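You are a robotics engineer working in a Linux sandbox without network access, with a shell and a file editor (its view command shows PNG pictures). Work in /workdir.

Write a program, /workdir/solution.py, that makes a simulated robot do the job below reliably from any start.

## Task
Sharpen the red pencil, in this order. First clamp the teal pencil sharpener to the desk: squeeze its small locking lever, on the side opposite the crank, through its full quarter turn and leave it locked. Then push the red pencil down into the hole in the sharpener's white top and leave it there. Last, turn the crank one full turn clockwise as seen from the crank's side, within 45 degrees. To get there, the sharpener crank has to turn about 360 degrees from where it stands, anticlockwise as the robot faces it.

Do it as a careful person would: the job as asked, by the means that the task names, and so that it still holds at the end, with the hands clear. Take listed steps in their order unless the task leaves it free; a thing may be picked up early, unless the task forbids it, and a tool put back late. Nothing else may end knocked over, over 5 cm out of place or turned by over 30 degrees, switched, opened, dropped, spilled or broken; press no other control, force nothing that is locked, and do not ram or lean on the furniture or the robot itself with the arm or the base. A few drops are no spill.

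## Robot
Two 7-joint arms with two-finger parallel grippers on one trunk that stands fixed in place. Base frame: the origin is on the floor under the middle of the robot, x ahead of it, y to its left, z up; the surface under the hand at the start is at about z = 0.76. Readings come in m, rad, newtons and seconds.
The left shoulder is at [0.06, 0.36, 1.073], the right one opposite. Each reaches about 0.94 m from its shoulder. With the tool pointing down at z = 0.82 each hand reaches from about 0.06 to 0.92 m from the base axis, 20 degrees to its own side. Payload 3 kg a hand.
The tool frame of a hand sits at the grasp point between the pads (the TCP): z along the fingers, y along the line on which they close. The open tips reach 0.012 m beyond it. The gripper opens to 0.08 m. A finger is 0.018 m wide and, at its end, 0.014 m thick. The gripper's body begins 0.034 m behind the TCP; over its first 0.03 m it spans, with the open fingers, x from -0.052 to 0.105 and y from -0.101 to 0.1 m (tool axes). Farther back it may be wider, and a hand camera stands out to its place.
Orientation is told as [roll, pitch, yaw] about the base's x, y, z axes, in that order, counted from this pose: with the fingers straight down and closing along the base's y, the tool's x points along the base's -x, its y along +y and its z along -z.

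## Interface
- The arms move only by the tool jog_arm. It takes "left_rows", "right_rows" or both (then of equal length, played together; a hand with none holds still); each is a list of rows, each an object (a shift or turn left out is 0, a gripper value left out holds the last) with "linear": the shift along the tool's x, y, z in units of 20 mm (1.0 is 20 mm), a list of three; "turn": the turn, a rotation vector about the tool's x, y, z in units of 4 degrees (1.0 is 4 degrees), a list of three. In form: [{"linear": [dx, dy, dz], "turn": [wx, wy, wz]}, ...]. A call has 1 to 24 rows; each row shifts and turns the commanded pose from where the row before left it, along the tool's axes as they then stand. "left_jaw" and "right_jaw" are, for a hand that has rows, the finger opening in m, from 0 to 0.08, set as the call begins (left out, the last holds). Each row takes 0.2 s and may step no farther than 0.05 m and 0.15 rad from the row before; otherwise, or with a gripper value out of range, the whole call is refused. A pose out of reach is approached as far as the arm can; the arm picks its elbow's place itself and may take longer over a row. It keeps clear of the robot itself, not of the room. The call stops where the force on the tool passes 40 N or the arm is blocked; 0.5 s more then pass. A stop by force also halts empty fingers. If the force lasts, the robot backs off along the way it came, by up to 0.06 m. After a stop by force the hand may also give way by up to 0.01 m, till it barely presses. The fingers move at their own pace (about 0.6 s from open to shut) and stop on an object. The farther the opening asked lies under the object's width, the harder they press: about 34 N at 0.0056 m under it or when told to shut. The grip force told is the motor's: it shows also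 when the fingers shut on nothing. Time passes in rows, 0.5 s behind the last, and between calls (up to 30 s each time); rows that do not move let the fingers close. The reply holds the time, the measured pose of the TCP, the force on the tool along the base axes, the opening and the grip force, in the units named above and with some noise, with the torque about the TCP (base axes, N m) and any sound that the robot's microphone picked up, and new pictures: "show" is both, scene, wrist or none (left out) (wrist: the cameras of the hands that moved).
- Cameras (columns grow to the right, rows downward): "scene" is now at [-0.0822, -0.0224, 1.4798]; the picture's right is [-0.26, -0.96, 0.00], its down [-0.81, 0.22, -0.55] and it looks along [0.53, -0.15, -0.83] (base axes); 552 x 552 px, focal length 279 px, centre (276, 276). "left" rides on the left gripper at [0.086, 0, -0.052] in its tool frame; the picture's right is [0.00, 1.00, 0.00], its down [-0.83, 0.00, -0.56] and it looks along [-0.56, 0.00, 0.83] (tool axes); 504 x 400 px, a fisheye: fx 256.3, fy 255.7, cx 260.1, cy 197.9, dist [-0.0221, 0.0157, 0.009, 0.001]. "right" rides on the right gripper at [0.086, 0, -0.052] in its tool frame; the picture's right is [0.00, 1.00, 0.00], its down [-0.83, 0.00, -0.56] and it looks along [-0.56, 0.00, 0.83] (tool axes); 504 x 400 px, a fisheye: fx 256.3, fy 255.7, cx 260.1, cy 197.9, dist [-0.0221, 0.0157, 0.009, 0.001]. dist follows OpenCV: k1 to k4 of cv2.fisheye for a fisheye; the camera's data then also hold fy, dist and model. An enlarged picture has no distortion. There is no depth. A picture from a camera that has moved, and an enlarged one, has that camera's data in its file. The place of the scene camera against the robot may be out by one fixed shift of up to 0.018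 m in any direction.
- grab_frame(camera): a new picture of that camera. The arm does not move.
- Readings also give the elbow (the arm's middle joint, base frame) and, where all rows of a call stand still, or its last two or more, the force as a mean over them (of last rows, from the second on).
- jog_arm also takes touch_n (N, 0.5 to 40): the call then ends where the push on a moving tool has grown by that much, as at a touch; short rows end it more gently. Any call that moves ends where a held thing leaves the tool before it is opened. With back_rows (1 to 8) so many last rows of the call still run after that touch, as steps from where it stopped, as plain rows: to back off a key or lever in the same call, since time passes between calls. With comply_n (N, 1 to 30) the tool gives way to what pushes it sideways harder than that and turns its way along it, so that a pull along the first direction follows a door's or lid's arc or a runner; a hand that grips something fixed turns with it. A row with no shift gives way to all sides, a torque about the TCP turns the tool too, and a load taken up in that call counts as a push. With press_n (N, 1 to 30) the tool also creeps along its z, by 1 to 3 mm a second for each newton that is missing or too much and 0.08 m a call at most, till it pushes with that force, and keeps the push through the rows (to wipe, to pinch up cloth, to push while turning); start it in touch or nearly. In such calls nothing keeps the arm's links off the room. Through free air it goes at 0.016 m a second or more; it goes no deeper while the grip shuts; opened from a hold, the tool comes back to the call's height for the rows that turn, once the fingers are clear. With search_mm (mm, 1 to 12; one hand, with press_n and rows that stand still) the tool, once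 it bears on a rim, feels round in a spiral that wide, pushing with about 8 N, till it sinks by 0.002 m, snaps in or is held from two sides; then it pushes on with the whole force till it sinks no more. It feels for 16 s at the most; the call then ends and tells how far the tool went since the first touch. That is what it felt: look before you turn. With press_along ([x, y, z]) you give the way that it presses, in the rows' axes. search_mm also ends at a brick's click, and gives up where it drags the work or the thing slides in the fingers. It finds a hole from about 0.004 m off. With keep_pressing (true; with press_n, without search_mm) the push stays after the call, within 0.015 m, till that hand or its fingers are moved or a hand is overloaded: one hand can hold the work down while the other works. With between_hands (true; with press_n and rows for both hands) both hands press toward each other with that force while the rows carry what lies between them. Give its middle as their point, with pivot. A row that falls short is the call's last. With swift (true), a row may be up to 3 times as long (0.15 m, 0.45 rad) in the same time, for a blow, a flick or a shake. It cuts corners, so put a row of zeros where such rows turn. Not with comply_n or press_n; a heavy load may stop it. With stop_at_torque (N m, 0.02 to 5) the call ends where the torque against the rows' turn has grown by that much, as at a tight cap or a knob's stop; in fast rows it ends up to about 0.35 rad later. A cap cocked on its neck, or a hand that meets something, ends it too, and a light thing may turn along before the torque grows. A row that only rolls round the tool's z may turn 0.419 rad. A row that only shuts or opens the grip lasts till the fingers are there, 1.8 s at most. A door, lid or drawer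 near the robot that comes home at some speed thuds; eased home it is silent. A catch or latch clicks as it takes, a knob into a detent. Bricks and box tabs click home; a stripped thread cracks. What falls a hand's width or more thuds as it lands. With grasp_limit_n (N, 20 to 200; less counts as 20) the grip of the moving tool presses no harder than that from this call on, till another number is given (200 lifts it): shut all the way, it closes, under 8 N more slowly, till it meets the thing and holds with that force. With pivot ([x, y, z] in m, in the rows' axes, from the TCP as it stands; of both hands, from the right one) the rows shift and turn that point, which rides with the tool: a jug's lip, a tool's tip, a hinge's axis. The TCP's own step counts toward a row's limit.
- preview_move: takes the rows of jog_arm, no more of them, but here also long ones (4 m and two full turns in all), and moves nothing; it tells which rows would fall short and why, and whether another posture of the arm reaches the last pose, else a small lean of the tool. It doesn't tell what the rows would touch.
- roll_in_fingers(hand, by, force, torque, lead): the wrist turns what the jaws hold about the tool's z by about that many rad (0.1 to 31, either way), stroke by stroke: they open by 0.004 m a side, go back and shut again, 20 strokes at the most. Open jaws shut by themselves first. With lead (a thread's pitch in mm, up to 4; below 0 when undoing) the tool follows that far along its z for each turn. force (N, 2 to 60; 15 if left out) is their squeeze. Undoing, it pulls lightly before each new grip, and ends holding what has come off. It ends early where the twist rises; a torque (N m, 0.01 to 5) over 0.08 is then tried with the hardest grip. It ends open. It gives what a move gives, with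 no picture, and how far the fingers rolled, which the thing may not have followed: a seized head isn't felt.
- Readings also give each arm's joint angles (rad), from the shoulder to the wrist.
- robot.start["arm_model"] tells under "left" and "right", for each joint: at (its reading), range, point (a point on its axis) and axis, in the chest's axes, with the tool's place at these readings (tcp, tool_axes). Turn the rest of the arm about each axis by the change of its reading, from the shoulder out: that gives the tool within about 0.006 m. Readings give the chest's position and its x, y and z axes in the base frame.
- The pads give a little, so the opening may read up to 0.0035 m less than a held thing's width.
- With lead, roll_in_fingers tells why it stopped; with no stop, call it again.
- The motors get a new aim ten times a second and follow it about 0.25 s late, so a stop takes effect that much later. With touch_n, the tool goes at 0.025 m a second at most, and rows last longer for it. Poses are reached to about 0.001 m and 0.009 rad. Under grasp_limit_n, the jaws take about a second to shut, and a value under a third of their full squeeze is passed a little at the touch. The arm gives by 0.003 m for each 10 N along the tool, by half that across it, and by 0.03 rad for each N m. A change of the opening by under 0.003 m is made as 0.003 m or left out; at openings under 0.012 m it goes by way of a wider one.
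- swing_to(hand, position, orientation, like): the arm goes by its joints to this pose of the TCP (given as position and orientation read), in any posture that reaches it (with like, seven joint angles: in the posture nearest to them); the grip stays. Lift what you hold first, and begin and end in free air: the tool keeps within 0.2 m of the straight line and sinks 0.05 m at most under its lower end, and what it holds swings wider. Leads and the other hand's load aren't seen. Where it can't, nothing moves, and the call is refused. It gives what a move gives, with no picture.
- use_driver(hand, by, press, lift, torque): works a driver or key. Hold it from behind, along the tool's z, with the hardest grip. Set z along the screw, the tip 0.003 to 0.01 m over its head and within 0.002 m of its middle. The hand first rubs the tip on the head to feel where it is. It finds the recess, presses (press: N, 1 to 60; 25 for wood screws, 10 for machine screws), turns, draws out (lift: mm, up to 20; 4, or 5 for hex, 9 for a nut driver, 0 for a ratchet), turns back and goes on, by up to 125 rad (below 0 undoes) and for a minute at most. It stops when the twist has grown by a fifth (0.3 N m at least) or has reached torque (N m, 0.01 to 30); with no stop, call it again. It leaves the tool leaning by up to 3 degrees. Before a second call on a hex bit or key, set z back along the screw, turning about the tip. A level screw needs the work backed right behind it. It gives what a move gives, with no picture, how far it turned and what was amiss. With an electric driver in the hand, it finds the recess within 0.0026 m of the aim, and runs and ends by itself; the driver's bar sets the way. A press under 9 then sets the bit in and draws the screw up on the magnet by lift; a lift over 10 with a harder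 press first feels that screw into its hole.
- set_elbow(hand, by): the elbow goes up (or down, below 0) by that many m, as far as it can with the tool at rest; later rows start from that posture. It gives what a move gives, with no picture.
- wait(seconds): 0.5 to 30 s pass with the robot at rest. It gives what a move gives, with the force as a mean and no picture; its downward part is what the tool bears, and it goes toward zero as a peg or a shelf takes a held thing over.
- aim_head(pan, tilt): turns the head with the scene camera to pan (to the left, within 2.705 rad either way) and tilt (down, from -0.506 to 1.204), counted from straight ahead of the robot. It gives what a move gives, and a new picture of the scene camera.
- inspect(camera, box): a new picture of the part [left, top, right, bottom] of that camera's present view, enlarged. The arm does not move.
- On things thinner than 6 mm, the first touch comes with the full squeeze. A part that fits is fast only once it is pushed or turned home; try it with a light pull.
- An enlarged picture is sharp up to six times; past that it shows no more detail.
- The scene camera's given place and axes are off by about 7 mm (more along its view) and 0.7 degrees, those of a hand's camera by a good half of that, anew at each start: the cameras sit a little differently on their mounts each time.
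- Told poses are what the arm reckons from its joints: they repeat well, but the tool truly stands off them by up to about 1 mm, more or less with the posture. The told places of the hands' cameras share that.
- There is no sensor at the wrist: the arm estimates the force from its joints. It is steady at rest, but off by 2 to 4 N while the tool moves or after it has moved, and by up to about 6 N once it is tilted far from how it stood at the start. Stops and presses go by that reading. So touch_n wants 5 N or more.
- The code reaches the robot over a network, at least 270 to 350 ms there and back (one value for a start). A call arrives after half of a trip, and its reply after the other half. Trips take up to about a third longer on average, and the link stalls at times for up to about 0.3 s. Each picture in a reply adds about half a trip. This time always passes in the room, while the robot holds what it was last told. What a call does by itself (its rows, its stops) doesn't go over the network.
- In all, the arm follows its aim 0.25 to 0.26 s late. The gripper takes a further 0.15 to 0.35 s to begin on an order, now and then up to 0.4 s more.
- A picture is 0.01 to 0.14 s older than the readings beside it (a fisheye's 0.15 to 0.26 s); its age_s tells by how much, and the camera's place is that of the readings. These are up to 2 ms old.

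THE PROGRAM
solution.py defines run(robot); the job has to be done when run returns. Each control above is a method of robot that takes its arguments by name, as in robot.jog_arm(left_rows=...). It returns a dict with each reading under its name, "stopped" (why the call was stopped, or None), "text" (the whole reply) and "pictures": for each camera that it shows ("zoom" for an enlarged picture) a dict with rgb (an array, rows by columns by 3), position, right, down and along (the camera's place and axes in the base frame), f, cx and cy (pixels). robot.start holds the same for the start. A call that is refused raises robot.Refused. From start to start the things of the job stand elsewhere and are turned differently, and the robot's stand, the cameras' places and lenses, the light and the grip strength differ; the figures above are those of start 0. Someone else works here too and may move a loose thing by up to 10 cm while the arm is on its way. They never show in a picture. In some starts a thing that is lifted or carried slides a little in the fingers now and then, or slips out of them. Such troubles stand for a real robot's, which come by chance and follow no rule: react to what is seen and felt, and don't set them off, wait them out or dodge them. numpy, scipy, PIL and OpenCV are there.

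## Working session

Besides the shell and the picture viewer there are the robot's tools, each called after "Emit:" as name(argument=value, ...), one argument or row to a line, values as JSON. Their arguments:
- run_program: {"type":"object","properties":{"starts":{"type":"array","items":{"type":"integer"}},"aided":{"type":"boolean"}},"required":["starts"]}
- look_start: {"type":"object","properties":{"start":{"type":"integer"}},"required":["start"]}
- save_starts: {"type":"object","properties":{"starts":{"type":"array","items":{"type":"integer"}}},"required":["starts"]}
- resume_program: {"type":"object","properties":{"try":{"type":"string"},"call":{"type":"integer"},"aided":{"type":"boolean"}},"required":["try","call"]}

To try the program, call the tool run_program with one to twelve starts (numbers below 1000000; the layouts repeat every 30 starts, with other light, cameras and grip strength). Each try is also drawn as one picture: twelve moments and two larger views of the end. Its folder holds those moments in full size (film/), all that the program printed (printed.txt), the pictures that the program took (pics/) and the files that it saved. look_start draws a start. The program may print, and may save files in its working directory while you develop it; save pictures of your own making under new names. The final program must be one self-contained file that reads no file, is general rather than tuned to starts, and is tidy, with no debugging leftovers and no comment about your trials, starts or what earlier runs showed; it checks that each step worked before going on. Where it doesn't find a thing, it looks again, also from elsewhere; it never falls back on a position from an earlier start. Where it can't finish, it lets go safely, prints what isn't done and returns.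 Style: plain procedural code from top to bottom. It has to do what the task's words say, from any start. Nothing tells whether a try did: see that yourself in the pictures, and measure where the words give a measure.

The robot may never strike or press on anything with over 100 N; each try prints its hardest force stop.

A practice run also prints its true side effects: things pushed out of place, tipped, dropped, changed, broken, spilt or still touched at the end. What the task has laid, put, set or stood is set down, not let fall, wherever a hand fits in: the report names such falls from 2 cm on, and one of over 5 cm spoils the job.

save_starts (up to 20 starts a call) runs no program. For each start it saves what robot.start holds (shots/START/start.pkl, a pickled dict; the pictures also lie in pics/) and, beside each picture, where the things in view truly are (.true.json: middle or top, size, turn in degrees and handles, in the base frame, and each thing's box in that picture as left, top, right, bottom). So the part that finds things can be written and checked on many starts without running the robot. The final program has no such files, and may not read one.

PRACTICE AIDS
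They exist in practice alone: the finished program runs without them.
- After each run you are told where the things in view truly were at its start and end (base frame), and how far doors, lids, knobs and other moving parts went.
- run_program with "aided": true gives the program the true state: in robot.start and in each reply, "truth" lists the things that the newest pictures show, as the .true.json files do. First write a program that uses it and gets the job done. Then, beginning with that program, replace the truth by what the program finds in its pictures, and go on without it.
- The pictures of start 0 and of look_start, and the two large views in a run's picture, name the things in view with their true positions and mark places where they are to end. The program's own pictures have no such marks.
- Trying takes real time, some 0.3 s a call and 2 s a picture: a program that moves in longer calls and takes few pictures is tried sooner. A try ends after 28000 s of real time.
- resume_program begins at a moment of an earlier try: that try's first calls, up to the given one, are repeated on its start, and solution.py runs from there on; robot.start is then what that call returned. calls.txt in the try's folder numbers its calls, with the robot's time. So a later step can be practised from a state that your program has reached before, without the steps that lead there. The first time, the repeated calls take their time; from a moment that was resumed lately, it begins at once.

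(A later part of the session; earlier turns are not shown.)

```bash
cd /workdir && cat src/60_job.py; cat src/80_dbg.py
```

```text
# ---------------------------------------------------------------- clamping the sharpener

def roomy_place(s, home):
    """Where the sharpener should stand for both hands to have room: as it is, or a few centimetres off its home."""
    def cost_at(pose):
        there = supposing(s, sharpener=pose)
        crowded = lack(room_gap(s, place(pose, skin(s["solids"], 0.02))).min(), 0.04, 0.02)
        return lever_choice(there)[0] + crank_choice(there)[0] + crowded

    options = [(cost_at(s["sharpener"]) - 1.5, s["sharpener"])]
    if options[0][0] > 1.5:
        for way, spin in itertools.product((135, 180, 225), (-24, 0, 17)):
            there = shift(0.038 * place(turn(way * DEG * Z), X)) @ home @ turn(spin * DEG * Z)
            options.append((cost_at(there), there))
    dbg(s, "places", np.array([option[0] for option in options]))  #DBG
    return min(options, key=lambda option: option[0])[1]


def come_close(s, hand, costs, routes, jaw):
    """Brings the hand to the end of the best route to the sharpener, looking at it on the way. Gives the tool's pose."""
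    work = arrive(s, hand, costs, routes, jaw)
    for pose in work[1:]:
        check_sharpener(s, hand)
        go(s, hand, [pose], touch_n=10)
    return work[-1]


def move_sharpener(s, goal):
    """Lifts the sharpener just clear of the desk and stands it at the goal."""
    works = hold_works()
    options = []
    for hand in SIDE:
        at_goal = rate(supposing(s, sharpener=goal), hand, goal @ works, fingers(0.08))[0]
        options.append((hand, *best_routes(s, hand, s["sharpener"] @ works, at_goal, fingers(0.08))[:2]))
    hand, costs, routes = min(options, key=lambda option: option[1][0])
    dbg(s, "move", hand, costs[0], describe(s, routes[0, -1]))  #DBG
    grip = come_close(s, hand, costs, routes, 0.08)
    stand(s, hand, 6, jaw=0, grasp_limit_n=200)
    if not holds(s, hand, 2 * CAP[1][0]):
        raise Upset("the fingers missed the sharpener's cap")
    carried = np.linalg.inv(grip) @ s["sharpener"]
    there, lift = goal @ np.linalg.inv(carried), shift(0.004 * Z)
    jog(s, hand, [grip, lift @ grip, lift @ there, there], CREEP)
    s["sharpener"] = level(tool_pose(s, hand) @ carried)
    dbg(s, "moved", s["now"][hand + "_contact_force"], truths(s))  #DBG


def press_lever_home(s, hand, end, unloaded):
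    """Presses on in small steps from the end of the lever's arc. True if the lever's stop is felt at that height."""
    for _ in range(20):
        force, short = s["now"][hand + "_contact_force"][2] - unloaded, tool_pose(s, hand)[2, 3] - end[2, 3]
        dbg(s, "press", force, short * 1000)  #DBG
        if force > (16 if short < 0.0015 else 28) or short < -0.007 or not jog(s, hand, [end, shift(-0.0012 * Z) @ end]):
            break
    return force > 16 and -0.007 < short < 0.002


def push_lever(s):
    """One hand presses the sharpener onto the desk while the other pushes the lever over. True if it felt home."""
    _, pusher, costs, routes = lever_choice(s)
    dbg(s, "lever", _, pusher, costs[0], describe(s, routes[0, -1]))  #DBG
    holder = OTHER[pusher]
    poised = come_close(s, holder, costs, routes, 0)
    costs, routes, _ = lever_routes(s, pusher)
    dbg(s, "push", costs[0], why(s), describe(s, routes[0, -1]), _[0, WAY])  #DBG
    work = arrive(s, pusher, costs, routes, 0)
    check_sharpener(s, pusher)
    go(s, pusher, work[1:2], touch_n=10)
    unloaded = s["now"][pusher + "_contact_force"][2]
    # A pressing arm pushes outward too, so the press leans back from that, and a little against the lever's push.
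    slant = 0.12 * s["sharpener"][:3, 1] - 0.18 * unit(X - 0.4 * SIDE[holder] * Y)
    dbg(s, "free", s["now"][holder + "_contact_force"], s["sharpener"][:2, 1])  #DBG
    if not press(s, holder, slant - Z, 29, 10, keep_pressing=True) or apart(tool_pose(s, holder), poised) > 0.015:
        raise Upset("the fingers did not come to bear on the sharpener's top")
    dbg(s, "holding", apart(tool_pose(s, holder), poised), s["now"][holder + "_contact_force"], truths(s))  #DBG
    s["lever"] = 90 * DEG
    if not jog(s, pusher, work[1:], CREEP):
        raise Upset("the lever's push was stopped")
    dbg(s, "pushed", unloaded, s["now"][pusher + "_contact_force"], (tool_pose(s, pusher) - work[-1])[:3, 3] * 1000, s["now"][holder + "_contact_force"])  #DBG
    home = press_lever_home(s, pusher, work[-1], unloaded)
    dbg(s, "pressed", home, s["now"][pusher + "_contact_force"], (tool_pose(s, pusher) - work[-1])[:3, 3] * 1000, truths(s))  #DBG
    for hand in (pusher, holder):
        go(s, hand, [shift(0.02 * Z) @ tool_pose(s, hand)])
    return home


def gives_way(s):
    """Whether the sharpener yields to a light push from the side, as a loose one does."""
    works = s["sharpener"] @ nudge_works()
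    hand, costs, routes = min([(hand, *best_routes(s, hand, works, carried=fingers(0))[:2]) for hand in SIDE],
                              key=lambda option: option[1][0])
    dbg(s, "nudge", hand, costs[0], describe(s, routes[0, -1]))  #DBG
    work = arrive(s, hand, costs, routes, 0)
    go(s, hand, work[1:], touch_n=10)
    inward = unit(work[2, :3, 3] - work[1, :3, 3])
    unloaded = inward @ s["now"][hand + "_contact_force"]
    for _ in range(14):
        jog(s, hand, [work[2], shift(0.0015 * inward) @ work[2]])
        resistance = unloaded - inward @ s["now"][hand + "_contact_force"]
        dbg(s, "nudged", resistance, (tool_pose(s, hand) - work[2])[:3, 3] @ inward * 1000)  #DBG
        if resistance > 7:
            break
    go(s, hand, work[1:2])
    return resistance <= 7


def clamp(s):
    """Locks the lever. That needs more than one sign, and its stop felt counts twice as much as the sight of it."""
    measure_sharpener(s)
    home, goal, signs = s["sharpener"], None, 0
    for _ in range(8):
        if s["lever"] > 25 * DEG:
            goal = s["sharpener"]
        elif goal is None or apart(goal, s["sharpener"]) > 0.012:
            goal = roomy_place(s, home)
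        felt = attempt(s, push_lever) if apart(goal, s["sharpener"]) <= 0.012 else attempt(s, move_sharpener, goal)
        left_at = s["sharpener"]
        measure_sharpener(s)
        if np.linalg.norm((s["sharpener"] - left_at)[:2, 3]) > 0.012:
            home = s["sharpener"] @ np.linalg.inv(left_at) @ home
        if felt is not None:
            signs += 2 * felt + int(s["lever"] > LOCKED)
        if signs >= 3:
            break
    else:
        raise Upset("the lever would not go over")
    if attempt(s, gives_way):
        raise Upset("the sharpener's foot has not taken hold")


# ---------------------------------------------------------------- the pencil

def pick_pencil(s, pencil):
    """Picks the pencil up. Gives the hand and the pencil's pose in its frame."""
    options = []
    for (held, drawback), hand in itertools.product(pencil_grips(), SIDE):
        if all(option[0] > drawback for option in options):
            costs, routes, _ = pencil_routes(s, hand, pencil, held)
            dbg(s, "pick", hand, held[0, 3], costs[0], why(s), "|", insert_routes(s, hand, held)[0][0], why(s))  #DBG
            onward = min(insert_routes(s, hand, held)[0][0], 4)
            options.append((drawback + costs[0] + onward, hand, held, costs, routes))
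    _, hand, held, costs, routes = min(options, key=lambda option: option[0])
    arrive(s, hand, costs, routes, 0.03)
    grip = pencil_under(s, hand, pencil) @ np.linalg.inv(held)
    go(s, hand, [shift(0.035 * Z) @ grip], MEDIUM)
    grip = pencil_under(s, hand, pencil) @ np.linalg.inv(held)
    jog(s, hand, [tool_pose(s, hand), grip], touch_n=8)
    dbg(s, "down", (tool_pose(s, hand) - grip)[:3, 3] * 1000)  #DBG
    stand(s, hand, 6, jaw=0, grasp_limit_n=200)
    if not holds(s, hand, 2 * PENCIL_RADIUS):
        raise Upset("the fingers missed the pencil")
    go(s, hand, [shift(0.03 * Z) @ grip])
    dbg(s, "picked", grip_width(s, hand))  #DBG
    go(s, hand, [shift(0.13 * Z) @ grip], MEDIUM)
    return hand, held


def push_pencil_in(s, hand, held):
    """Brings the held pencil over the hole and pushes it home. Gives None, or else how it is now held."""
    mouth = place(s["sharpener"], HOLE_MOUTH)
    for _ in range(3):
        costs, routes, _ = insert_routes(s, hand, held)
        dbg(s, "insert", costs[0], why(s), describe(s, routes[0, -1]))  #DBG
        if costs[0] > 4:
            break
        arrive(s, hand, costs, routes)
        for _ in range(4):
            held = see_held_pencil(s, hand, held)
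            pencil = tool_pose(s, hand) @ held
            point, tilt = place(pencil, PENCIL_LENGTH / 2 * X), np.cross(pencil[:3, 0], -Z)
            aim = shift(mouth + 0.01 * Z - point) @ turn(tilt, point) @ tool_pose(s, hand)
            if np.linalg.norm(tilt) > 0.2:
                break
            go(s, hand, [aim])
            if np.linalg.norm(point - mouth - 0.01 * Z) < 0.003:
                jog(s, hand, [tool_pose(s, hand), shift(-(HOLE_DEPTH + 0.02) * Z) @ aim], CREEP, touch_n=10)
                depth = aim[2, 3] - tool_pose(s, hand)[2, 3] - 0.01
                dbg(s, "in", depth, s["now"][hand + "_contact_force"], truths(s, "p"))  #DBG
                if depth > 0.025:
                    press(s, hand, -Z, 12, 6)
                    dbg(s, "in", aim[2, 3] - tool_pose(s, hand)[2, 3] - 0.01, s["now"][hand + "_contact_force"], truths(s, "p"))  #DBG
                    return None
                go(s, hand, [shift(0.02 * Z) @ aim])
    return held


def lay_pencil_down(s, hand, held, pencil):
    """Lowers the held pencil onto the desk, by touch."""
    costs, routes, _ = pencil_routes(s, hand, pencil, held)
    work = arrive(s, hand, costs, routes)
    jog(s, hand, [tool_pose(s, hand), shift(-0.003 * Z) @ work[-1]], touch_n=8)


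def fetch_pencil(s):
    """Finds the pencil, picks it up and pushes it in. If it won't go in, it is laid back where it was."""
    pencil = find_pencil(s)
    s.setdefault("pencil place", pencil)
    hand, held = pick_pencil(s, pencil)
    try:
        held = push_pencil_in(s, hand, held)
    finally:
        if held is not None and holds(s, hand, 2 * PENCIL_RADIUS):
            go(s, hand, [shift(0.04 * Z) @ tool_pose(s, hand)])
            lay_pencil_down(s, hand, held, s["pencil place"])
    s["solids"] = s["solids"] + [STANDING_PENCIL]


def insert_pencil(s):
    bare = s["solids"]
    for _ in range(15):
        attempt(s, fetch_pencil)
        s["solids"] = bare + [STANDING_PENCIL]
        if pencil_stands(s):
            return
        s["solids"] = bare
    raise Upset("the pencil would not go in")


# ---------------------------------------------------------------- the crank

def work_crank(s, goal):
    """Turns the crank on to the goal, stroke by stroke, taking a new hold of the handle for each."""
    _, hand, camera_outside = crank_choice(s)
    count = int(np.ceil(abs(goal - s["crank"]) / STROKE - 0.2))
    sweep = (goal - s["crank"]) / count
    costs, routes, _ = handle_routes(s, hand, sweep, camera_outside)
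    dbg(s, "crank", hand, camera_outside, costs[0], why(s))  #DBG
    go(s, hand, arrive(s, hand, costs, routes, 0.03)[1:2], touch_n=10)
    for _ in range(count):
        cost, stroke = next_stroke(s, hand, sweep, camera_outside)
        if cost > TOO_RISKY:
            raise Upset(f"the {hand} arm has too little room at the crank")
        go(s, hand, stroke[:1], MEDIUM)
        stand(s, hand, 6, jaw=0, grasp_limit_n=20)
        dbg_list.append(grip_width(s, hand))  #DBG
        if not (holds(s, hand, 2 * HANDLE[1][1]) and jog(s, hand, stroke, CREEP) and holds(s, hand, 2 * HANDLE[1][1])):
            raise Upset("the fingers lost the crank's handle")
        dbg(s, "stroke", describe(s, stroke[0]), cost, why(s), dbg_list.pop(), grip_width(s, hand), s["now"][hand + "_contact_force"], truths(s))  #DBG
        stand(s, hand, 3, jaw=0.03)
        s["crank"] += sweep
    go(s, hand, [clear_of_handle(s, tool_pose(s, hand))])


def turn_crank(s):
    goal = s["crank"] + 2 * np.pi
    s["solids"] = HOUSING + [STANDING_PENCIL]
    for _ in range(5):
        attempt(s, work_crank, goal)
        measure_sharpener(s, loose=False)
        if abs(goal - s["crank"]) < 20 * DEG:
            return
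    raise Upset(f"the crank is {(goal - s['crank']) / DEG:.0f} degrees short of its turn")


def run(robot):
    s = {"robot": robot, "now": dict(robot.start), "arms": robot.start["arm_model"], "last": "left",
         "chest": shift(robot.start["chest position"]), "lenses": dict(robot.start["pictures"]),
         "offsets": {camera: np.zeros(3) for camera in ("scene", *SIDE)}, "room": np.ones(MAP_SHAPE, np.float32),
         "sharpener": shift(-Z), "solids": HOUSING + [WEB, HANDLE, TAB], "lever": 0.0, "crank": 0.0, "doubted": shift(-Z)}
    s["chest"][:3, :3] = np.transpose(robot.start["chest axes"])
    s["tag"] = "map"  #DBG
    steps = [("clamping the sharpener", clamp), ("putting the pencil in", insert_pencil), ("turning the crank", turn_crank)]
    try:
        for hand in SIDE:
            go(s, hand, [shift(PARK[hand]) @ FINGERS_DOWN], FAST)
        s["lenses"].update(call(s, "aim_head", pan=0, tilt=0.9)["pictures"])
        survey(s)
        while steps:
            steps[0][1](s)
            steps.pop(0)
        if s["lever"] > LOCKED and pencil_stands(s):
            print("Done: the sharpener is clamped, the pencil is in and the crank has made its turn.")
        else:
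            print("Not done: the lever or the pencil has not stayed in place.")
    except Upset as problem:
        print(f"Not done: {', '.join(name for name, _ in steps)} ({problem}).")
        with contextlib.suppress(Upset):
            withdraw(s)
np.set_printoptions(precision=2,suppress=True,linewidth=200)
def dbg(s,*a):
    with open('dbg.txt','a') as f: print(f"{s['now']['time_s']:.0f}",*[f'{x:.4g}' if isinstance(x,float) else x for x in a],file=f)
def why(s):
    return ' '.join(f'{n}{c:.1f}' for n,c in zip('miss lim elb j3 shp shpB desk deskB arm room roomB'.split(),s['costs'][:,0]) if c>0.15)
def describe(s,T):
    z=(np.linalg.inv(s['sharpener'])@T)[:3,2]; return f'z{z} yaw{np.degrees(np.arctan2(-T[0,1],T[1,1])):.0f}'
def things(s,name,fresh=True):
    if 'truth' not in s['robot'].start: return []
    if fresh: s['truth']=s['robot'].grab_frame(camera='scene')['truth']
    if fresh is None: s['truth']=s['robot'].start['truth']
    t=s['truth']; t=t['things'] if isinstance(t,dict) else t
    return [x for x in t if x['name']==name]
def red(s,fresh=True):
    return [t for t in things(s,'coloured pencil',fresh) if not(t['yaw']==90 and t['centre'][1]<-0.33 and t['tilt']==0)]
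def truths(s,what=''):
    if what: return [(t['centre'],t['yaw'],t['tilt']) for t in red(s)]
    return [t['now'] for k,n in enumerate(('suction lever','sharpener crank')) for t in things(s,n,k==0)]+[(t['centre'],t['yaw'],t['tilt']) for t in things(s,'pencil sharpener',False)]
def keep(s,picture):
    import pickle
    s['n']=s.get('n',0)+1
    pickle.dump(dict(picture,tag=s.get('tag'),truth=s['now'].get('truth'),time=s['now']['time_s']),open(f"p{s['n']:03d}.pkl",'wb'))
dbg_list=[]
def sounds(s,reply):
    for l in reply['text'].split('\n'):
        if any(w in l.lower() for w in('sound','click','thud','heard')): dbg(s,'SOUND',l)
    if 'left_position' in reply:
        with open('trace.txt','a') as f:
            print(reply['time_s'],*[f"| {np.array(reply[h+'_position'])*1000} {np.degrees(reply[h+'_orientation']).round(1)} F{reply[h+'_contact_force']} T{reply[h+'_ft_torque']} w{reply[h+'_grip_width']} J{reply[h+'_joint angles']}" for h in SIDE],'|',reply['stopped'],file=f)

def measured(s,q):
    t=things(s,'sharpener hole') or things(s,'pencil sharpener',False); e=''
    if t:
        T=shift([*t[0].get('top',t[0].get('centre'))[:2],.76])@turn((t[0]['yaw']-90)*DEG*Z)
        e=np.r_[(s['sharpener']-T)[:2,3]*1000,np.degrees(rotvec_of(np.linalg.inv(T)@s['sharpener'])[2])]
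    dbg(s,'measured',s['sharpener'][:2,3]*1000,'err',e,'lever',s['lever']/DEG,'crank',s['crank']/DEG,'q',np.array(q),truths(s)[:2],np.r_[s['offsets']['left'],s['offsets']['right']]*1000)
def pencil_error(s,P):
    if P is None: return None
    t=red(s)
    if not t: return P[:2,3]*1000
    T=shift([*t[0]['centre'][:2],.764])@turn(t[0]['yaw']*DEG*Z); D=np.linalg.inv(T)@P
    return np.r_[D[:2,3]*1000,np.degrees(rotvec_of(D)[2])]
def held_error(s,P):
    t=red(s); tilt=np.degrees(np.arccos(np.clip(-P[2,0],-1,1)))
    if not t: return np.r_[P[:3,3]*1000,tilt]
    return np.r_[(P[:3,3]-t[0]['centre'])*1000,tilt,90-t[0]['tilt']]
```

```bash
cd /workdir && cat src/42_sharp.py src/44_map.py src/46_pencil.py; cat dat.py ld.py t11.py
```

```text
def ray_depth(solid, pose, origin, rays):
    """How far along each ray it meets the solid that stands at the pose; inf where it doesn't."""
    middle, half, axis = solid
    start = (place(np.linalg.inv(pose), origin) - middle) / half
    ways = np.moveaxis((rays @ pose[:3, :3] + 1e-9) / half, -1, 0)
    spans = [(-start[k] / ways[k], 1 / np.abs(ways[k])) for k in range(3) if axis in (None, k)]
    if axis is not None:
        i, j = axis - 1, axis - 2
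        square = ways[i] ** 2 + ways[j] ** 2
        centre = -(start[i] * ways[i] + start[j] * ways[j]) / square
        spans.append((centre, np.sqrt(np.maximum(centre ** 2 - (start[i] ** 2 + start[j] ** 2 - 1) / square, 0))))
    near = np.maximum.reduce([centre - width for centre, width in spans])
    far = np.minimum.reduce([centre + width for centre, width in spans])
    return np.where((near < far) & (near > 0), near, np.inf)


def unhidden(picture, grid):
    """The picture's colours at a grid of points, NaN where one of the robot's hands is in the way."""
    step = 1 + len(grid) // 150
    rays = grid[step // 2::step, step // 2::step] - picture["position"]
    hidden = np.zeros(rays.shape[:2], bool)
    for hand, (tool, _, opening) in picture["arms"].items():
        for middle, half, axis in fingers(opening) + HAND[:2 if hand == picture["camera"] else None]:
            hidden |= ray_depth((middle, np.add(half, 0.005), axis), tool, picture["position"], rays) < 1
    colours = sample(picture, grid)
    colours[cv2.resize(hidden.astype(np.uint8), grid.shape[1::-1]) > 0] = np.nan
    return colours


# ---------------------------------------------------------------- seeing the sharpener

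def colour_classes(colours):
    """For each pixel how teal, white and black it is, from -1 to 1; 0 where it isn't seen."""
    red, green, blue = np.moveaxis(colours, -1, 0)
    bright = colours.max(-1) + 10
    teal = np.minimum.reduce([(green - red - 12) / bright - 0.08, (green - blue) / bright + 0.16,
                              (blue - green) / bright + 0.32, (green - red - 18) / 120]) / 0.1
    white = np.minimum((0.31 - np.ptp(colours, axis=-1) / bright) / 0.08, (bright - 115) / 30)
    black = np.minimum.reduce([(120 - bright) / 25, (blue - red + 22) / 10, -teal])
    return np.nan_to_num(np.clip(np.stack([teal, np.minimum(white, 0.6 - teal), black], -1), -1, 1)).astype(np.float32)


def patch_of(picture, pose, cell, slack):
    """The part of a picture round the sharpener, in cells of a given size at the sharpener's distance."""
    middle = place(pose, SHARPENER_MIDDLE)
    along = unit(middle - picture["position"])
    right = unit(np.cross(along, Z))
    steps = cell * np.array([right, np.cross(along, right)])
    margin = int(slack / cell)
    size = int(0.17 / cell) + 2 * margin
    grid = plane_grid(middle, *steps, size, size)
    return {"picture": picture, "classes": colour_classes(unhidden(picture, grid)), "middle": middle, "steps": steps,
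            "rays": grid[margin:-margin, margin:-margin] - picture["position"], "margin": margin, "cell": cell}


def drawing(patch, pose, lever, crank):
    """Where the sharpener would show teal, white and black in the patch."""
    parts = [(pose, solid, colour) for solid, colour in PAINTED]
    parts += [(pose @ turn(lever * X, LEVER_HUB), solid, colour) for solid, colour in ((TAB, WHITE), (STEM, STEEL))]
    parts += [(pose @ turn(-crank * X, CRANK_HUB), solid, colour) for solid, colour in ((HANDLE, WHITE), (WEB, STEEL))]
    depths = np.array([ray_depth(solid, at, patch["picture"]["position"], patch["rays"]) for at, solid, _ in parts])
    colours = np.array([colour for *_, colour in parts], np.float32)
    return colours[depths.argmin(0)] * np.isfinite(depths.min(0))[..., None]


def peak_of(values):
    """The place of the highest value, in fractions of a step."""
    best = int(np.clip(np.argmax(values), 1, len(values) - 2))
    before, here, after = values[best - 1:best + 2]
    return best + np.clip(0.5 * (after - before) / max(2 * here - before - after, 1e-9), -1, 1)


def match(patch, pose, lever, crank):
    """The area on which the drawing agrees with the patch where it fits best, and where its middle is then."""
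    scores = cv2.matchTemplate(patch["classes"], drawing(patch, pose, lever, crank), cv2.TM_CCORR)
    scores = cv2.GaussianBlur(scores, (0, 0), 1)
    cells = np.array([peak_of(scores.max(0)), peak_of(scores.max(1))]) - patch["margin"]
    return scores.max() * patch["cell"] ** 2, patch["middle"] + cells @ patch["steps"]


def best_angle(patches, angles, state):
    """The angle at which the sharpener's drawing fits best; state gives pose, lever and crank for an angle."""
    scores = [sum(match(patch, *state(angle))[0] for patch in patches) for angle in angles]
    return np.interp(peak_of(scores), range(len(angles)), angles)


def sighting(s, picture, slack):
    """How well the picture shows the sharpener near its place, 1 at best, and how far from that place."""
    patch = patch_of(corrected(picture, s["offsets"]), s["sharpener"], 0.001, slack)
    state = s["sharpener"], s["lever"], s["crank"]
    score, middle = match(patch, *state)
    inner = slice(patch["margin"], -patch["margin"])
    seen = (drawing(patch, *state).sum(-1) * patch["classes"][inner, inner].any(-1)).sum() * patch["cell"] ** 2
    return score / max(seen, 0.002), middle - patch["middle"]


def fit_sharpener(s, pictures, cell, slack, spins, calibrate=False):
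    """Moves the sharpener's pose to where the pictures show it.

    With calibrate, the offsets of the cameras from their told places are fitted too.
    """
    pose = s["sharpener"]
    patches = [patch_of(corrected(picture, s["offsets"]), pose, cell, slack) for picture in pictures]
    pose = pose @ turn(best_angle(patches, spins * DEG, lambda spin: (pose @ turn(spin * Z), s["lever"], s["crank"])) * Z)
    sights = [unit(match(patch, pose, s["lever"], s["crank"])[1] - patch["picture"]["position"]) for patch in patches]

    def offsets_of(values):
        return {**s["offsets"], **dict(zip(SIDE, values[2:].reshape(-1, 3)))}

    def misses(values):
        middle = [*values[:2], DESK_Z + SHARPENER_MIDDLE[2]]
        off = [np.cross(middle - corrected(picture, offsets_of(values))["position"], sight)
               for picture, sight in zip(pictures, sights)]
        return np.concatenate(off + [0.1 * values[2:]])

    values = least_squares(misses, [*pose[:2, 3], *[0] * 6 * calibrate], loss="soft_l1", f_scale=0.002).x
    s["res"] = misses(values)[:3 * len(pictures)]  #DBG
    s["sharpener"], s["offsets"] = moved_to(pose, [*values[:2], DESK_Z]), offsets_of(values)


def fit_lever_and_crank(s, pictures):
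    """Reads the lever's angle once it has been pushed, and the crank's within half a turn of where it is thought to be.

    Only small white things count, so that glare or paper is not taken for the tab or the handle.
    """
    pose = s["sharpener"]
    patches = [patch_of(corrected(picture, s["offsets"]), pose, 0.0012, 0.003) for picture in pictures]
    for patch in patches:
        white = np.maximum(patch["classes"][..., 1], 0)
        patch["classes"][..., 1] = 2 * cv2.morphologyEx(white, cv2.MORPH_TOPHAT, cv2.getStructuringElement(cv2.MORPH_ELLIPSE, (21, 21)))
    if s["lever"] != 0:
        s["lever"] = best_angle(patches, np.arange(-10, 101, 5) * DEG, lambda angle: (pose, angle, s["crank"]))
    for steps in (np.arange(-180, 181, 12), np.arange(-12, 13, 3)):
        s["crank"] = best_angle(patches, s["crank"] + steps * DEG, lambda angle: (pose, s["lever"], angle))


def spot_sharpener(s, pictures):
    """Finds the sharpener roughly, anywhere on the desk. False if the pictures don't show it."""
    grid = plane_grid(np.array([0.55, 0, DESK_Z + BODY[0][2]]), 0.005 * X, 0.005 * Y, 160, 240)
    teal = sum(np.maximum(colour_classes(unhidden(picture, grid))[..., 0], 0) for picture in pictures)
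    teal = cv2.GaussianBlur(teal, (0, 0), 6)
    for _ in range(5):
        spot = grid[np.unravel_index(teal.argmax(), teal.shape)]
        teal[np.linalg.norm(grid - spot, axis=-1) < 0.08] = 0
        s["sharpener"] = shift([*spot[:2], DESK_Z])
        fit_sharpener(s, pictures, 0.003, 0.04, np.arange(-15, 376, 15))
        fit_sharpener(s, pictures, 0.002, 0.015, np.arange(-20, 21, 5))
        dbg(s, "spot", s["sharpener"][:2, 3] * 1000, np.array([sighting(s, picture, 0.012)[0] for picture in pictures]))  #DBG
        if sum(sighting(s, picture, 0.012)[0] > 0.45 for picture in pictures) >= 2:
            return True
    return False


# ---------------------------------------------------------------- mapping the other things

def stereo(first, second):
    """A depth picture from two pictures taken side by side, and the points that it shows."""
    focal, reach, size = 220, 96, 560
    base = second["position"] - first["position"]
    right = unit(base)
    down = unit(np.cross(first["along"], right))
    rays = plane_grid(np.cross(right, down), right / focal, down / focal, size + 2 * reach, size)
    views = [unhidden(picture, picture["position"] + rays) for picture in (first, second)]
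    matcher = cv2.StereoSGBM_create(0, reach, 5, 600, 2400, 1, 31, 10, 60, 1, cv2.STEREO_SGBM_MODE_SGBM_3WAY)
    disparity = matcher.compute(*[np.nan_to_num(view).astype(np.uint8) for view in views]) / 16
    seen = [ndimage.minimum_filter(np.isfinite(view[..., 0]), 9) for view in views]
    rows, columns = np.indices(disparity.shape)
    good = seen[0] & seen[1][rows, columns - disparity.clip(0).astype(int)] & (disparity > 4)
    over_desk = disparity - focal * np.linalg.norm(base) * rays[..., 2] / (DESK_Z - first["position"][2])
    disparity -= np.median(np.append(over_desk[good & (np.abs(over_desk) < 1.5)], 0))
    depth = focal * np.linalg.norm(base) / np.where(good, disparity, np.nan)
    points = first["position"] + rays[good] * depth[good, None]
    for _, balls, _ in first["arms"].values():
        points = points[spatial.distance.cdist(points, balls).min(1) > 2.5 * BALL]
    return {"position": first["position"], "right": right, "down": down, "along": np.cross(right, down), "f": focal,
            "cx": size / 2 + reach, "cy": size / 2, "depth": depth.astype(np.float32)}, points.astype(np.float32)


def map_room(s, pairs):
    """Notes for each cell of the map how far it is from the nearest other thing that stands on the desk."""
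    views, clouds = zip(*[stereo(*[corrected(picture, s["offsets"]) for picture in pair]) for pair in pairs])
    edges = [corner + MAP_CELL * np.arange(count + 1) for corner, count in zip(MAP_CORNER, MAP_SHAPE)]
    cells = np.argwhere(sum(np.histogramdd(cloud, edges)[0] for cloud in clouds) >= 4)
    points = MAP_CORNER + (cells + 0.5) * MAP_CELL
    hits = passes = 0
    for view in views:
        pixels = project(view, points).T[::-1]
        beyond = ndimage.map_coordinates(view["depth"], pixels - 0.5, order=0, cval=np.nan)
        beyond = beyond - (points - view["position"]) @ view["along"]
        hits, passes = hits + (np.abs(beyond) < 0.012), passes + (beyond > 0.012)
    own = distance_to(HOUSING + [TAB, CRANK_SWEEP, STANDING_PENCIL], place(np.linalg.inv(s["sharpener"]), points)) < 0.025
    free = np.ones(MAP_SHAPE, bool)
    free[tuple(cells[(hits >= 2) & (hits > passes / 2) & ~own & (points[:, 2] > DESK_Z + 0.025)].T)] = False
    groups, _ = ndimage.label(~free, np.ones((3, 3, 3)))
    free |= np.bincount(groups.ravel())[groups] < 12
    s["room"] = (ndimage.distance_transform_edt(free) * MAP_CELL).astype(np.float32)


# ---------------------------------------------------------------- seeing the pencil

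def redness(colours):
    """High for red alone: not for the orange of wood, nor for blue."""
    return np.nan_to_num(np.minimum(colours @ np.float32([1, -2, 1]), np.maximum(colours @ np.float32([2, -2, 0]), 0)))


def red_ridges(colours, cell):
    """How much redder than its surroundings each pixel is, counting only what is as thin as a pencil."""
    red = cv2.GaussianBlur(redness(colours), (0, 0), 0.001 / cell)
    return cv2.morphologyEx(red, cv2.MORPH_TOPHAT, cv2.getStructuringElement(cv2.MORPH_ELLIPSE, (int(0.016 / cell) | 1,) * 2))


def red_line(picture, plane, reach, angles, avoid=()):
    """The likeliest place for the pencil's red part in the xy of the plane: its strength and its pose."""
    cell = 0.0015
    grid = plane_grid(plane[:3, 3], cell * plane[:3, 0], cell * plane[:3, 1], *[int(2 * r / cell) for r in reach])
    ridges = np.minimum(red_ridges(unhidden(picture, grid), cell), 80)
    for pose in avoid:
        ridges[np.linalg.norm(grid - pose[:3, 3], axis=-1) < 0.06] = 0
    window = plane_grid(np.zeros(3), cell * X, cell * Y, 115, 115)
    options = []
    for angle in np.array(angles) * DEG:
        along, across, _ = np.abs(np.moveaxis(place(turn(-angle * Z), window), -1, 0))
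        kernel = (across < 0.003) * (2.0 * (along < RED_LENGTH / 2) - (along < 0.085)) - 0.25 * (
            (np.abs(across - 0.012) < 0.003) & (along < RED_LENGTH / 2))
        response = cv2.filter2D(ridges, -1, kernel / (kernel > 0).sum(), borderType=cv2.BORDER_CONSTANT)
        options.append((response.max(), angle, response.argmax()))
    strength, angle, index = max(options)
    return strength, moved_to(plane @ turn(angle * Z), grid.reshape(-1, 3)[index])


def trace(picture, line):
    """Sets a line found by red_line exactly on the red. Gives its pose and where along its x the red is seen."""
    cell = 0.0005
    along, across = np.arange(-200, 201) * cell, np.arange(-40, 41) * cell
    for _ in range(2):
        grid = plane_grid(line[:3, 3], cell * line[:3, 0], cell * line[:3, 1], len(along), len(across))
        ridges = red_ridges(unhidden(picture, grid), cell) * (np.abs(across) < 0.009)[:, None]
        level = np.percentile(ridges.max(0), 70)
        red = ndimage.binary_opening(ridges[34:47].mean(0) > max(0.35 * level, 20), np.ones(10))
        if red.sum() < 40:
            break
        weights = np.clip(ridges[:, red] / ridges[:, red].max(0) - 0.3, 0, 0.3)
        middles = across @ weights / weights.sum(0)
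        slope, offset = least_squares(lambda v: v[0] * along[red] + v[1] - middles, [0, 0], loss="cauchy", f_scale=0.0005).x
        line = line @ shift(offset * Y) @ turn(slope * Z)
    return line, along[red]


def lead_contrast(picture, end):
    """How plainly the red dot of a pencil's lead shows, a bare cone's length beyond this end of its red."""
    cell = 0.0005
    middle = place(end, (PENCIL_LENGTH - RED_LENGTH) * X)
    red = redness(sample(picture, plane_grid(middle, cell * end[:3, 0], cell * end[:3, 1], 41, 37)))
    return (cv2.GaussianBlur(red, (0, 0), 1.2) - cv2.GaussianBlur(red, (0, 0), 5))[15:22, 16:31].max()


def lying_pencil(pictures, near, slack):
    """The pose of the pencil on the desk near a place, x toward its point, and how plain it is which end that is.

    The pose is None if no red line of the pencil's length, give or take the slack, is seen there.
    """
    lines, lead = [], 0
    for picture in pictures:
        line, red = trace(picture, red_line(picture, shift(near[:3, 3]), (0.13, 0.13), range(0, 180, 3))[1])
        dbg_list.append((len(red) * 0.5, np.ptp(red) * 1000 if len(red) else 0))  #DBG
        if len(red) > 200 and abs(np.ptp(red) - RED_LENGTH) < slack:
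            line, to_end = line @ shift((red[0] + red[-1]) / 2 * X), shift(np.ptp(red) / 2 * X)
            if lines and line[:3, 0] @ lines[0][:3, 0] < 0:
                line = line @ turn(np.pi * Z)
            lead += lead_contrast(picture, line @ to_end) - lead_contrast(picture, line @ turn(np.pi * Z) @ to_end)
            lines.append(line)
    dbg_list.append(float(lead))  #DBG
    if not lines:
        return None, 0
    line = between(lines[0], lines[-1], 0.5) @ turn(np.pi * (lead < 0) * Z)
    return line @ shift((PENCIL_LENGTH - RED_LENGTH) / 2 * X), abs(lead)


def pencil_over_hole(s, picture, expected):
    """The pencil at or over the hole as the picture shows it in the xz of its expected pose.

    Gives its pose, told by the lower end of its red, and the length over which red is seen; or None.
    The sharpener in the same picture shows how far the camera is off.
    """
    quality, off = sighting(s, picture, 0.04 if picture["camera"] == "scene" else 0.01)
    picture = dict(picture, position=picture["position"] - off)
    plane = expected @ turn(90 * DEG * X)
    line, red = trace(picture, red_line(picture, plane, (0.12, 0.08), range(-45, 46, 3))[1])
    dbg(s, "over hole", picture["camera"], quality, off * 1000, len(red) / 2, np.ptp(red) * 1000 if len(red) else 0)  #DBG
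    if quality < 0.4 or len(red) < 130:
        return None
    lower_end = red[-1] - PENCIL_RADIUS * np.tan(np.arcsin(unit(line[:3, 3] - picture["position"]) @ line[:3, 0]))
    return line @ shift((lower_end + PENCIL_LENGTH / 2 - RED_LENGTH) * X) @ turn(-90 * DEG * X), lower_end - red[0]


import pickle,glob,numpy as np,cv2
def load(run,tag=None):
    L=[pickle.load(open(f,'rb')) for f in sorted(glob.glob(f'/workdir/runs/{run}/p[0-9]*.pkl'))]
    return [p for p in L if tag is None or p['tag']==tag]
def grid(ims,cols,out,size=None):
    if size: ims=[cv2.resize(i,size,interpolation=cv2.INTER_AREA) for i in ims]
    ims=[np.nan_to_num(i).clip(0,255).astype(np.uint8) for i in ims]
    ims=[i if i.ndim==3 else np.dstack([i]*3) for i in ims]
    while len(ims)%cols: ims.append(ims[0]*0)
    cv2.imwrite(out,np.vstack([np.hstack(ims[i:i+cols]) for i in range(0,len(ims),cols)])[...,::-1])
import sys,time,glob as _g
for _f in sorted(_g.glob('/workdir/src/[0-6]*.py'))+['/workdir/src/80_dbg.py']: exec(compile(open(_f).read(),_f,'exec'))
from dat import *
import an0
def fresh(): return {'lever':0.,'crank':0.,'offsets':{c:np.zeros(3) for c in ('scene','left','right')}}
def true_pose(n):
    c,yaw,off,pc,py=an0.layout(n%30); return shift([c[0],c[1],.76])@turn(yaw*Z)
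def err(s,T):
    return np.r_[(s['sharpener']-T)[:2,3]*1000,np.degrees(rotvec_of(np.linalg.inv(T)@s['sharpener'])[2])]
from ld import *
import multiprocessing as mp
G=np.stack(np.meshgrid(*[np.arange(n) for n in MAP_SHAPE],indexing='ij'),-1).astype(np.float32)*MAP_CELL+MAP_CORNER+MAP_CELL/2
def state(n):
    S=an0.start(n); c,yaw,off,pc,py=an0.layout(n)
    s=fresh(); s.update(now=dict(S),arms=S['arm_model'],chest=shift(S['chest position']),solids=HOUSING+[WEB,HANDLE,TAB],sharpener=true_pose(n))
    s['room']=np.minimum.reduce(list(an0.room(G,off,distance_to).values())).astype(np.float32)
    for h in SIDE: s['now'][h+'_joint angles']=ELBOW_UP; s['now'][h+'_joint angles']=follow(s,h,np.array([[shift(PARK[h])@FINGERS_DOWN]*4]))[0][0,-1]
    return s
def one(n):
    s=state(n); home=s['sharpener']
    def cost_at(pose):
        there = supposing(s, sharpener=pose)
        crowded = lack(room_gap(s, place(pose, skin(s["solids"], 0.02))).min(), 0.04, 0.02)
        return lever_choice(there)[0] + crank_choice(there)[0] + crowded
    c0=cost_at(home); out=f'{n} {home[:2,3]} az{np.degrees(np.arctan2(home[1,0],home[0,0])):.0f} c0 {c0:.1f}'
    if c0>3:
        for spin in (-24,0,17):
            out+=f' | {spin}: '+' '.join(f'{cost_at(shift(0.038*place(turn(w*DEG*Z),X))@home@turn(spin*DEG*Z)):.1f}' for w in (135,180,225))
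    print(out,flush=True)
if __name__=='__main__':
    with mp.Pool(2) as p: p.map(one,range(30),1)
```

```bash
cd /workdir && ls runs/034_start208 | head -100 | tr '\n' ' '; cut -c1-220 runs/034_start208/dbg.txt | grep -v stroke | head -150
```

```text
calls.txt dbg.txt film film.png p001.pkl p002.pkl p003.pkl p004.pkl p005.pkl p006.pkl p007.pkl p008.pkl p009.pkl p010.pkl p011.pkl p012.pkl p013.pkl p014.pkl p015.pkl p016.pkl p017.pkl p018.pkl p019.pkl p020.pkl p021.pkl p022.pkl p023.pkl p024.pkl p025.pkl p026.pkl p027.pkl p028.pkl p029.pkl p030.pkl p031.pkl p032.pkl p033.pkl p034.pkl p035.pkl p036.pkl p037.pkl p038.pkl p039.pkl p040.pkl p041.pkl p042.pkl p043.pkl p044.pkl p045.pkl p046.pkl p047.pkl p048.pkl p049.pkl p050.pkl p051.pkl p052.pkl p053.pkl p054.pkl p055.pkl p056.pkl p057.pkl p058.pkl p059.pkl p060.pkl p061.pkl p062.pkl p063.pkl p064.pkl p065.pkl p066.pkl p067.pkl p068.pkl p069.pkl p070.pkl p071.pkl p072.pkl p073.pkl p074.pkl p075.pkl p076.pkl p077.pkl p078.pkl p079.pkl p080.pkl p081.pkl p082.pkl p083.pkl p084.pkl p085.pkl p086.pkl p087.pkl p088.pkl p089.pkl p090.pkl p091.pkl p092.pkl pics printed.txt solution.py trace.txt 26 park left [0.01 0.06 0.11 0.16 0.21]
50 park right [0.01 0.06 0.11 0.16 0.21]
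54 spot [632.99  42.24] [0.75 0.78 0.82 0.01 0.73 0.78]
70 park left [0.01 0.06 0.11 0.32 0.22]
83 park right [0.02 0.06 0.11 0.27 0.25]
90 measured [635.87  43.34] err  lever 0 crank 0.1177 q [0.89 0.86 0.86 0.82 0.82 0.83] [] [-1.64  2.2  -0.63 -1.22 -5.44 -0.89]
90 places [-0.98]
90 lever 0.4209 left 0.1004 z[-0.81 -0.3  -0.5 ] yaw95
109 arrived right [ 0.9   0.64 -0.58  1.78  1.61  1.22 -2.2 ] off 0.04925 [-0.18 -0.57  0.71]
109 stayed 0.92581713 [-1.    1.24  1.68]
111 stayed 0.84046954 [-1.24  0.76  1.68]
114 push 0.3963 deskB0.3 z[ 0.79 -0.   -0.62] yaw75 [ 0.34  0.76 -0.2   1.63  1.15  1.23  0.81]
120 arrived left [ 0.33  0.76 -0.18  1.63  1.14  1.23  0.81] off 0.01686 [-0.23  0.53  0.01]
120 stayed 0.87737477 [ 0.4   1.29 -0.7 ]
123 free [-1.9, -0.8, -4.0] [ 0.97 -0.26]
126 holding 0.005496 [-6.8, 0.0, 29.8] []
131 pushed 1 [0.1, 1.5, 3.1] [-0.59 -0.21  1.22] [-6.0, 0.5, 29.4]
131 press 2.1 1.22
132 press 2.1 1.12
133 press 3.1 -0.08003
134 press 6.3 -0.18
135 press 8.4 -0.08003
136 press 9.5 -0.18
137 press 11.4 -0.18
138 press 13.9 -0.18
140 press 16 -0.18
140 press 18 -0.38
140 pressed True [-1.1, 1.1, 19.0] [ 2.11 -0.31 -0.38] []
147 park left [0.01 0.06 0.11 0.18 0.23]
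155 park right [0.06 1.27 0.19 0.21 0.23]
160 swing right [ 0.27 -0.81 -0.37  2.61 -0.27  1.32  0.09]
170 park left [0.   0.05 0.1  0.29 0.21]
174 swing left [ 0.64 -0.82 -0.4   2.61 -0.29  1.32  0.43]
185 park right [0.02 0.06 0.11 0.25 0.24]
190 swing right [ 0.27 -0.81 -0.38  2.62 -0.27  1.31  0.07]
192 measured [635.95  43.59] err  lever 90.36 crank -0.2118 q [0.89 0.87 0.86 0.83 0.82 0.83] [] [-1.33  2.47 -1.09 -1.29 -5.29 -0.95]
192 nudge left 0.7656 z[ 0.66 -0.24 -0.71] yaw-125
205 arrived left [ 0.17  0.75  0.07  1.46  0.69  1.34 -2.26] off 0.05513 [0.2  0.19 0.08]
209 nudged -0.1317 1.731
210 nudged -0.624 2.984
211 nudged -0.5494 4.262
212 nudged 1.835 4.327
214 nudged 4.025 4.287
214 nudged 6.849 4.498
216 nudged 8.02 4.277
220 park left [0.01 0.06 0.11 0.16 0.21]
224 guess scene 51.28137 [289.     2.25]
229 close left 0 13.86006 [298.33  -0.56] [(135.0, np.float64(134.5)), -13.86005973815918]
234 close left 50 23.9354 [298.62  -0.57] [(135.0, np.float64(134.5)), (135.5, np.float64(135.0)), -23.935400009155273]
234 park left [  0.19   0.13   0.74 123.21   0.52]
239 pick left -0.04 0.3216 lim0.3 | 0 
239 pick right -0.04 3.611 lim0.8 j32.7 | 0.06578 
239 pick left 0.04 0.6672 lim0.7 | 0 
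239 pick right 0.04 0.4055 lim0.4 | 0.8081 
248 arrived left [ 0.52 -0.06  0.47  2.75  0.07  0.44 -0.11] off 0.01204 [-0.32  0.45  0.1 ]
248 hover [298.75  -1.08] [(138.0, np.float64(137.5)), -4.5876007080078125]
250 hover [300.33  -3.51] [(143.0, np.float64(142.50000000000003)), -0.6455774307250977]
253 down [ 0.12 -0.08  0.4 ]
257 picked 0.0064
259 insert 0.01167  z[-0.97  0.26 -0.  ] yaw-120
266 arrived left [ 0.63  0.75  0.3   1.52 -1.52  1.95 -0.86] off 0.003594 [ 0.45  0.31 -0.5 ]
266 over hole scene 0.44915363 [-1.87 -9.19 -2.58] 0 0
266 held scene None model [636.37  43.92 983.5    0.1 ]
275 arrived left [ 0.46 -0.05  0.54  2.75  0.06  0.44 -0.1 ] off 0.04712 [ 0.08 -0.75 -0.7 ]
280 stopped left stopped in row 13 (left hand): the force on the tool changed by as much as was asked; the commanded pose now lies on the row's line, as far along as the tool got [-0.7, 0.7, 0.0]
280 SETBACK the pencil in the fingers is not to be seen
285 park left [   0.62    0.48    8.18 3010.74    1.24]
290 over hole scene 0.8350994 [-2.2  -9.21 -2.94] 57.5 57
294 park left [ 0.12  0.08  0.48 20.81  0.57]
298 over hole left 0.82605505 [-0.38  0.09 -0.49] 79.5 79
298 stands [ 0.36  1.33 48.13] 0.07762 []
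301 park left [0.01 0.06 0.11 0.26 0.32]
305 over hole left 0.84544694 [-0.07  0.48 -0.56] 22.5 72.5
305 guess scene 51.56889 [287.5    5.25]
310 close left 0 14.48678 [297.03   2.55] [(135.0, np.float64(134.5)), -14.486780166625977]
314 close left 50 23.87886 [297.11   2.91] [(135.0, np.float64(134.5)), (135.5, np.float64(135.0)), -23.878860473632812]
314 park left [  0.19   0.12   0.75 121.01   0.51]
320 pick left -0.04 0.3324 lim0.3 | 0 
320 pick right -0.04 3.579 lim0.8 j32.7 | 0.06578 
320 pick left 0.04 0.3658 lim0.4 | 0 
320 pick right 0.04 0.4023 lim0.4 | 0.8081 
328 arrived left [ 0.29 -0.08  0.72  2.76  0.13  0.44 -0.16] off 0.01667 [-0.43 -0.41  0.7 ]
328 hover [297.08   2.32] [(138.0, np.float64(137.5)), -4.3968353271484375]
331 hover [298.75  -0.36] [(143.5, np.float64(143.00000000000003)), -0.11713600158691406]
334 down [ 0.09 -0.   -0.3 ]
338 picked 0.0064
339 insert 0.04252  z[-0.97  0.26 -0.  ] yaw-120
347 arrived left [ 0.48  0.79  0.51  1.52 -1.63  2.05 -0.86] off 0.007168 [-0.45  0.21  0.9 ]
347 over hole scene 0.47253132 [-1.88 -9.2  -2.6 ] 18.5 18
347 held scene None model [635.51  43.79 984.9    0.01]
356 arrived left [ 0.13 -0.07  0.87  2.75  0.14  0.44 -0.16] off 0.03394 [ 0.08 -0.05 -0.4 ]
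356 SOUND heard: thud
357 stopped left stopped in row 2 (left hand): the held thing left the tool; the commanded pose is now the measured one [-0.5, -0.3, 1.2]
357 SETBACK the pencil in the fingers is not to be seen
360 park left [   0.36    0.22    1.31 1357.17    0.79]
364 over hole scene 0.835897 [-2.16 -9.2  -2.9 ] 57.5 57
367 park left [0.12 0.08 0.34 1.46 0.73]
371 over hole left 0.8009446 [-0.44 -0.25 -0.31] 81.5 81
371 stands [22.59 38.7  45.66] 0.07959 []
374 park left [0.01 0.06 0.11 0.24 0.3 ]
378 over hole left 0.84761953 [-0.28  0.2  -0.38] 25 71
378 guess scene 46.79962 [307.    12.75]
383 close left 0 16.224218 [314.17  11.98] [(135.0, np.float64(134.5)), -16.224218368530273]
383 park left [ 0.17  0.14  0.61 32.41  0.5 ]
388 pick left -0.04 0.2738 lim0.3 | 0 
388 pick right -0.04 3.482 lim0.7 j32.7 | 0.06578 
388 pick left 0.04 0.7078 lim0.7 | 0 
388 pick right 0.04 0.3103 lim0.3 | 0.8081 
396 arrived left [ 0.23 -0.07  0.7   2.75  0.09  0.44 -0.31] off 0.01515 [0.54 0.27 0.3 ]
396 hover [313.92  11.93] [(137.5, np.float64(137.0)), -3.1780929565429688]
399 hover [315.47   8.95] [(142.5, np.float64(142.00000000000003)), -1.5683250427246094]
402 down [-0.    0.73  0.1 ]
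406 picked 0.0064
408 insert 0.03703  z[-0.97  0.26 -0.  ] yaw-120
414 arrived left [ 0.49  0.79  0.5   1.52 -1.63  2.05 -0.85] off 0.01418 [-0.55  0.81 -0.2 ]
414 over hole scene 0.46501368 [-1.92 -9.18 -2.64] 17 16.5
414 held scene None model [635.48  44.52 983.83   0.22]
423 arrived left [ 0.16 -0.07  0.84  2.75  0.12  0.45 -0.15] off 0.05998 [-0.02  0.05  0.  ]
428 stopped left stopped in row 13 (left hand): the force on the tool changed by as much as was asked; the commanded pose now lies on the row's line, as far along as the tool got [-0.5, 0.6, 2.1]
428 SETBACK the pencil in the fingers is not to be seen
433 park left [   0.61    0.5     1.59 2470.12    1.25]
438 over hole scene 0.83477676 [-2.16 -9.25 -2.9 ] 57.5 57
441 park left [0.11 0.07 0.33 1.42 0.7 ]
444 over hole left 0.8028286 [-0.62 -0.18 -0.55] 81 80.5
444 stands [22.12 38.18 46.17] 0.07908 []
448 park left [0.01 0.05 0.11 0.25 0.3 ]
452 over hole left 0.8558453 [-0.17  0.47 -0.62] 23 72.5
452 guess scene 48.60768 [289.     2.25]
457 close left 0 13.358843 [298.04   1.63] [(135.5, np.float64(135.0)), -13.358842849731445]
460 close left 50 24.278027 [297.79   1.78] [(135.5, np.float64(135.0)), (135.5, np.float64(135.0)), -24.278026580810547]
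460 park left [ 0.21  0.17  0.71 65.54  0.54]
465 swing left [-0.28 -0.81  0.36  2.61  0.26  1.32 -0.1 ]
467 pick left -0.04 0.3269 lim0.3 | 0 
467 pick right -0.04 3.593 lim0.8 j32.7 | 0.06578 
467 pick left 0.04 0.6345 lim0.6 | 0 
467 pick right 0.04 0.4031 lim0.4 | 0.8081 
475 arrived left [ 0.5  -0.07  0.49  2.76  0.07  0.44 -0.11] off 0.008908 [-0.59  0.3   0.3 ]
475 hover [297.85   1.23] [(138.0, np.float64(137.5)), -2.9641075134277344]
477 hover [298.79  -1.23] [(142.5, np.float64(142.00000000000003)), 1.0875587463378906]
480 down [ 0.61 -0.7   0.3 ]
484 picked 0.0064
486 insert 0.01517  z[-0.97  0.26 -0.  ] yaw-120
493 arrived left [ 0.65  0.74  0.28  1.51 -1.5   1.94 -0.85] off 0.03941 [-0.25 -0.39 -0.5 ]
493 over hole scene 0.44720864 [-1.86 -9.17 -2.57] 0 0
493 held scene None model [635.8   43.1  983.49   0.16]
502 arrived left [ 0.46 -0.05  0.54  2.75  0.06  0.45 -0.1 ] off 0.01188 [-0.32 -0.65 -0.2 ]
507 stopped left stopped in row 13 (left hand): the force on the tool changed by as much as was asked; the commanded pose now lies on the row's line, as far along as the tool got [-1.1, 1.5, 1.4]
507 SETBACK the pencil in the fingers is not to be seen
512 park left [   0.62    0.47    7.19 3004.45    1.23]
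516 over hole scene 0.8345911 [-2.21 -9.26 -2.96] 57.5 57
```

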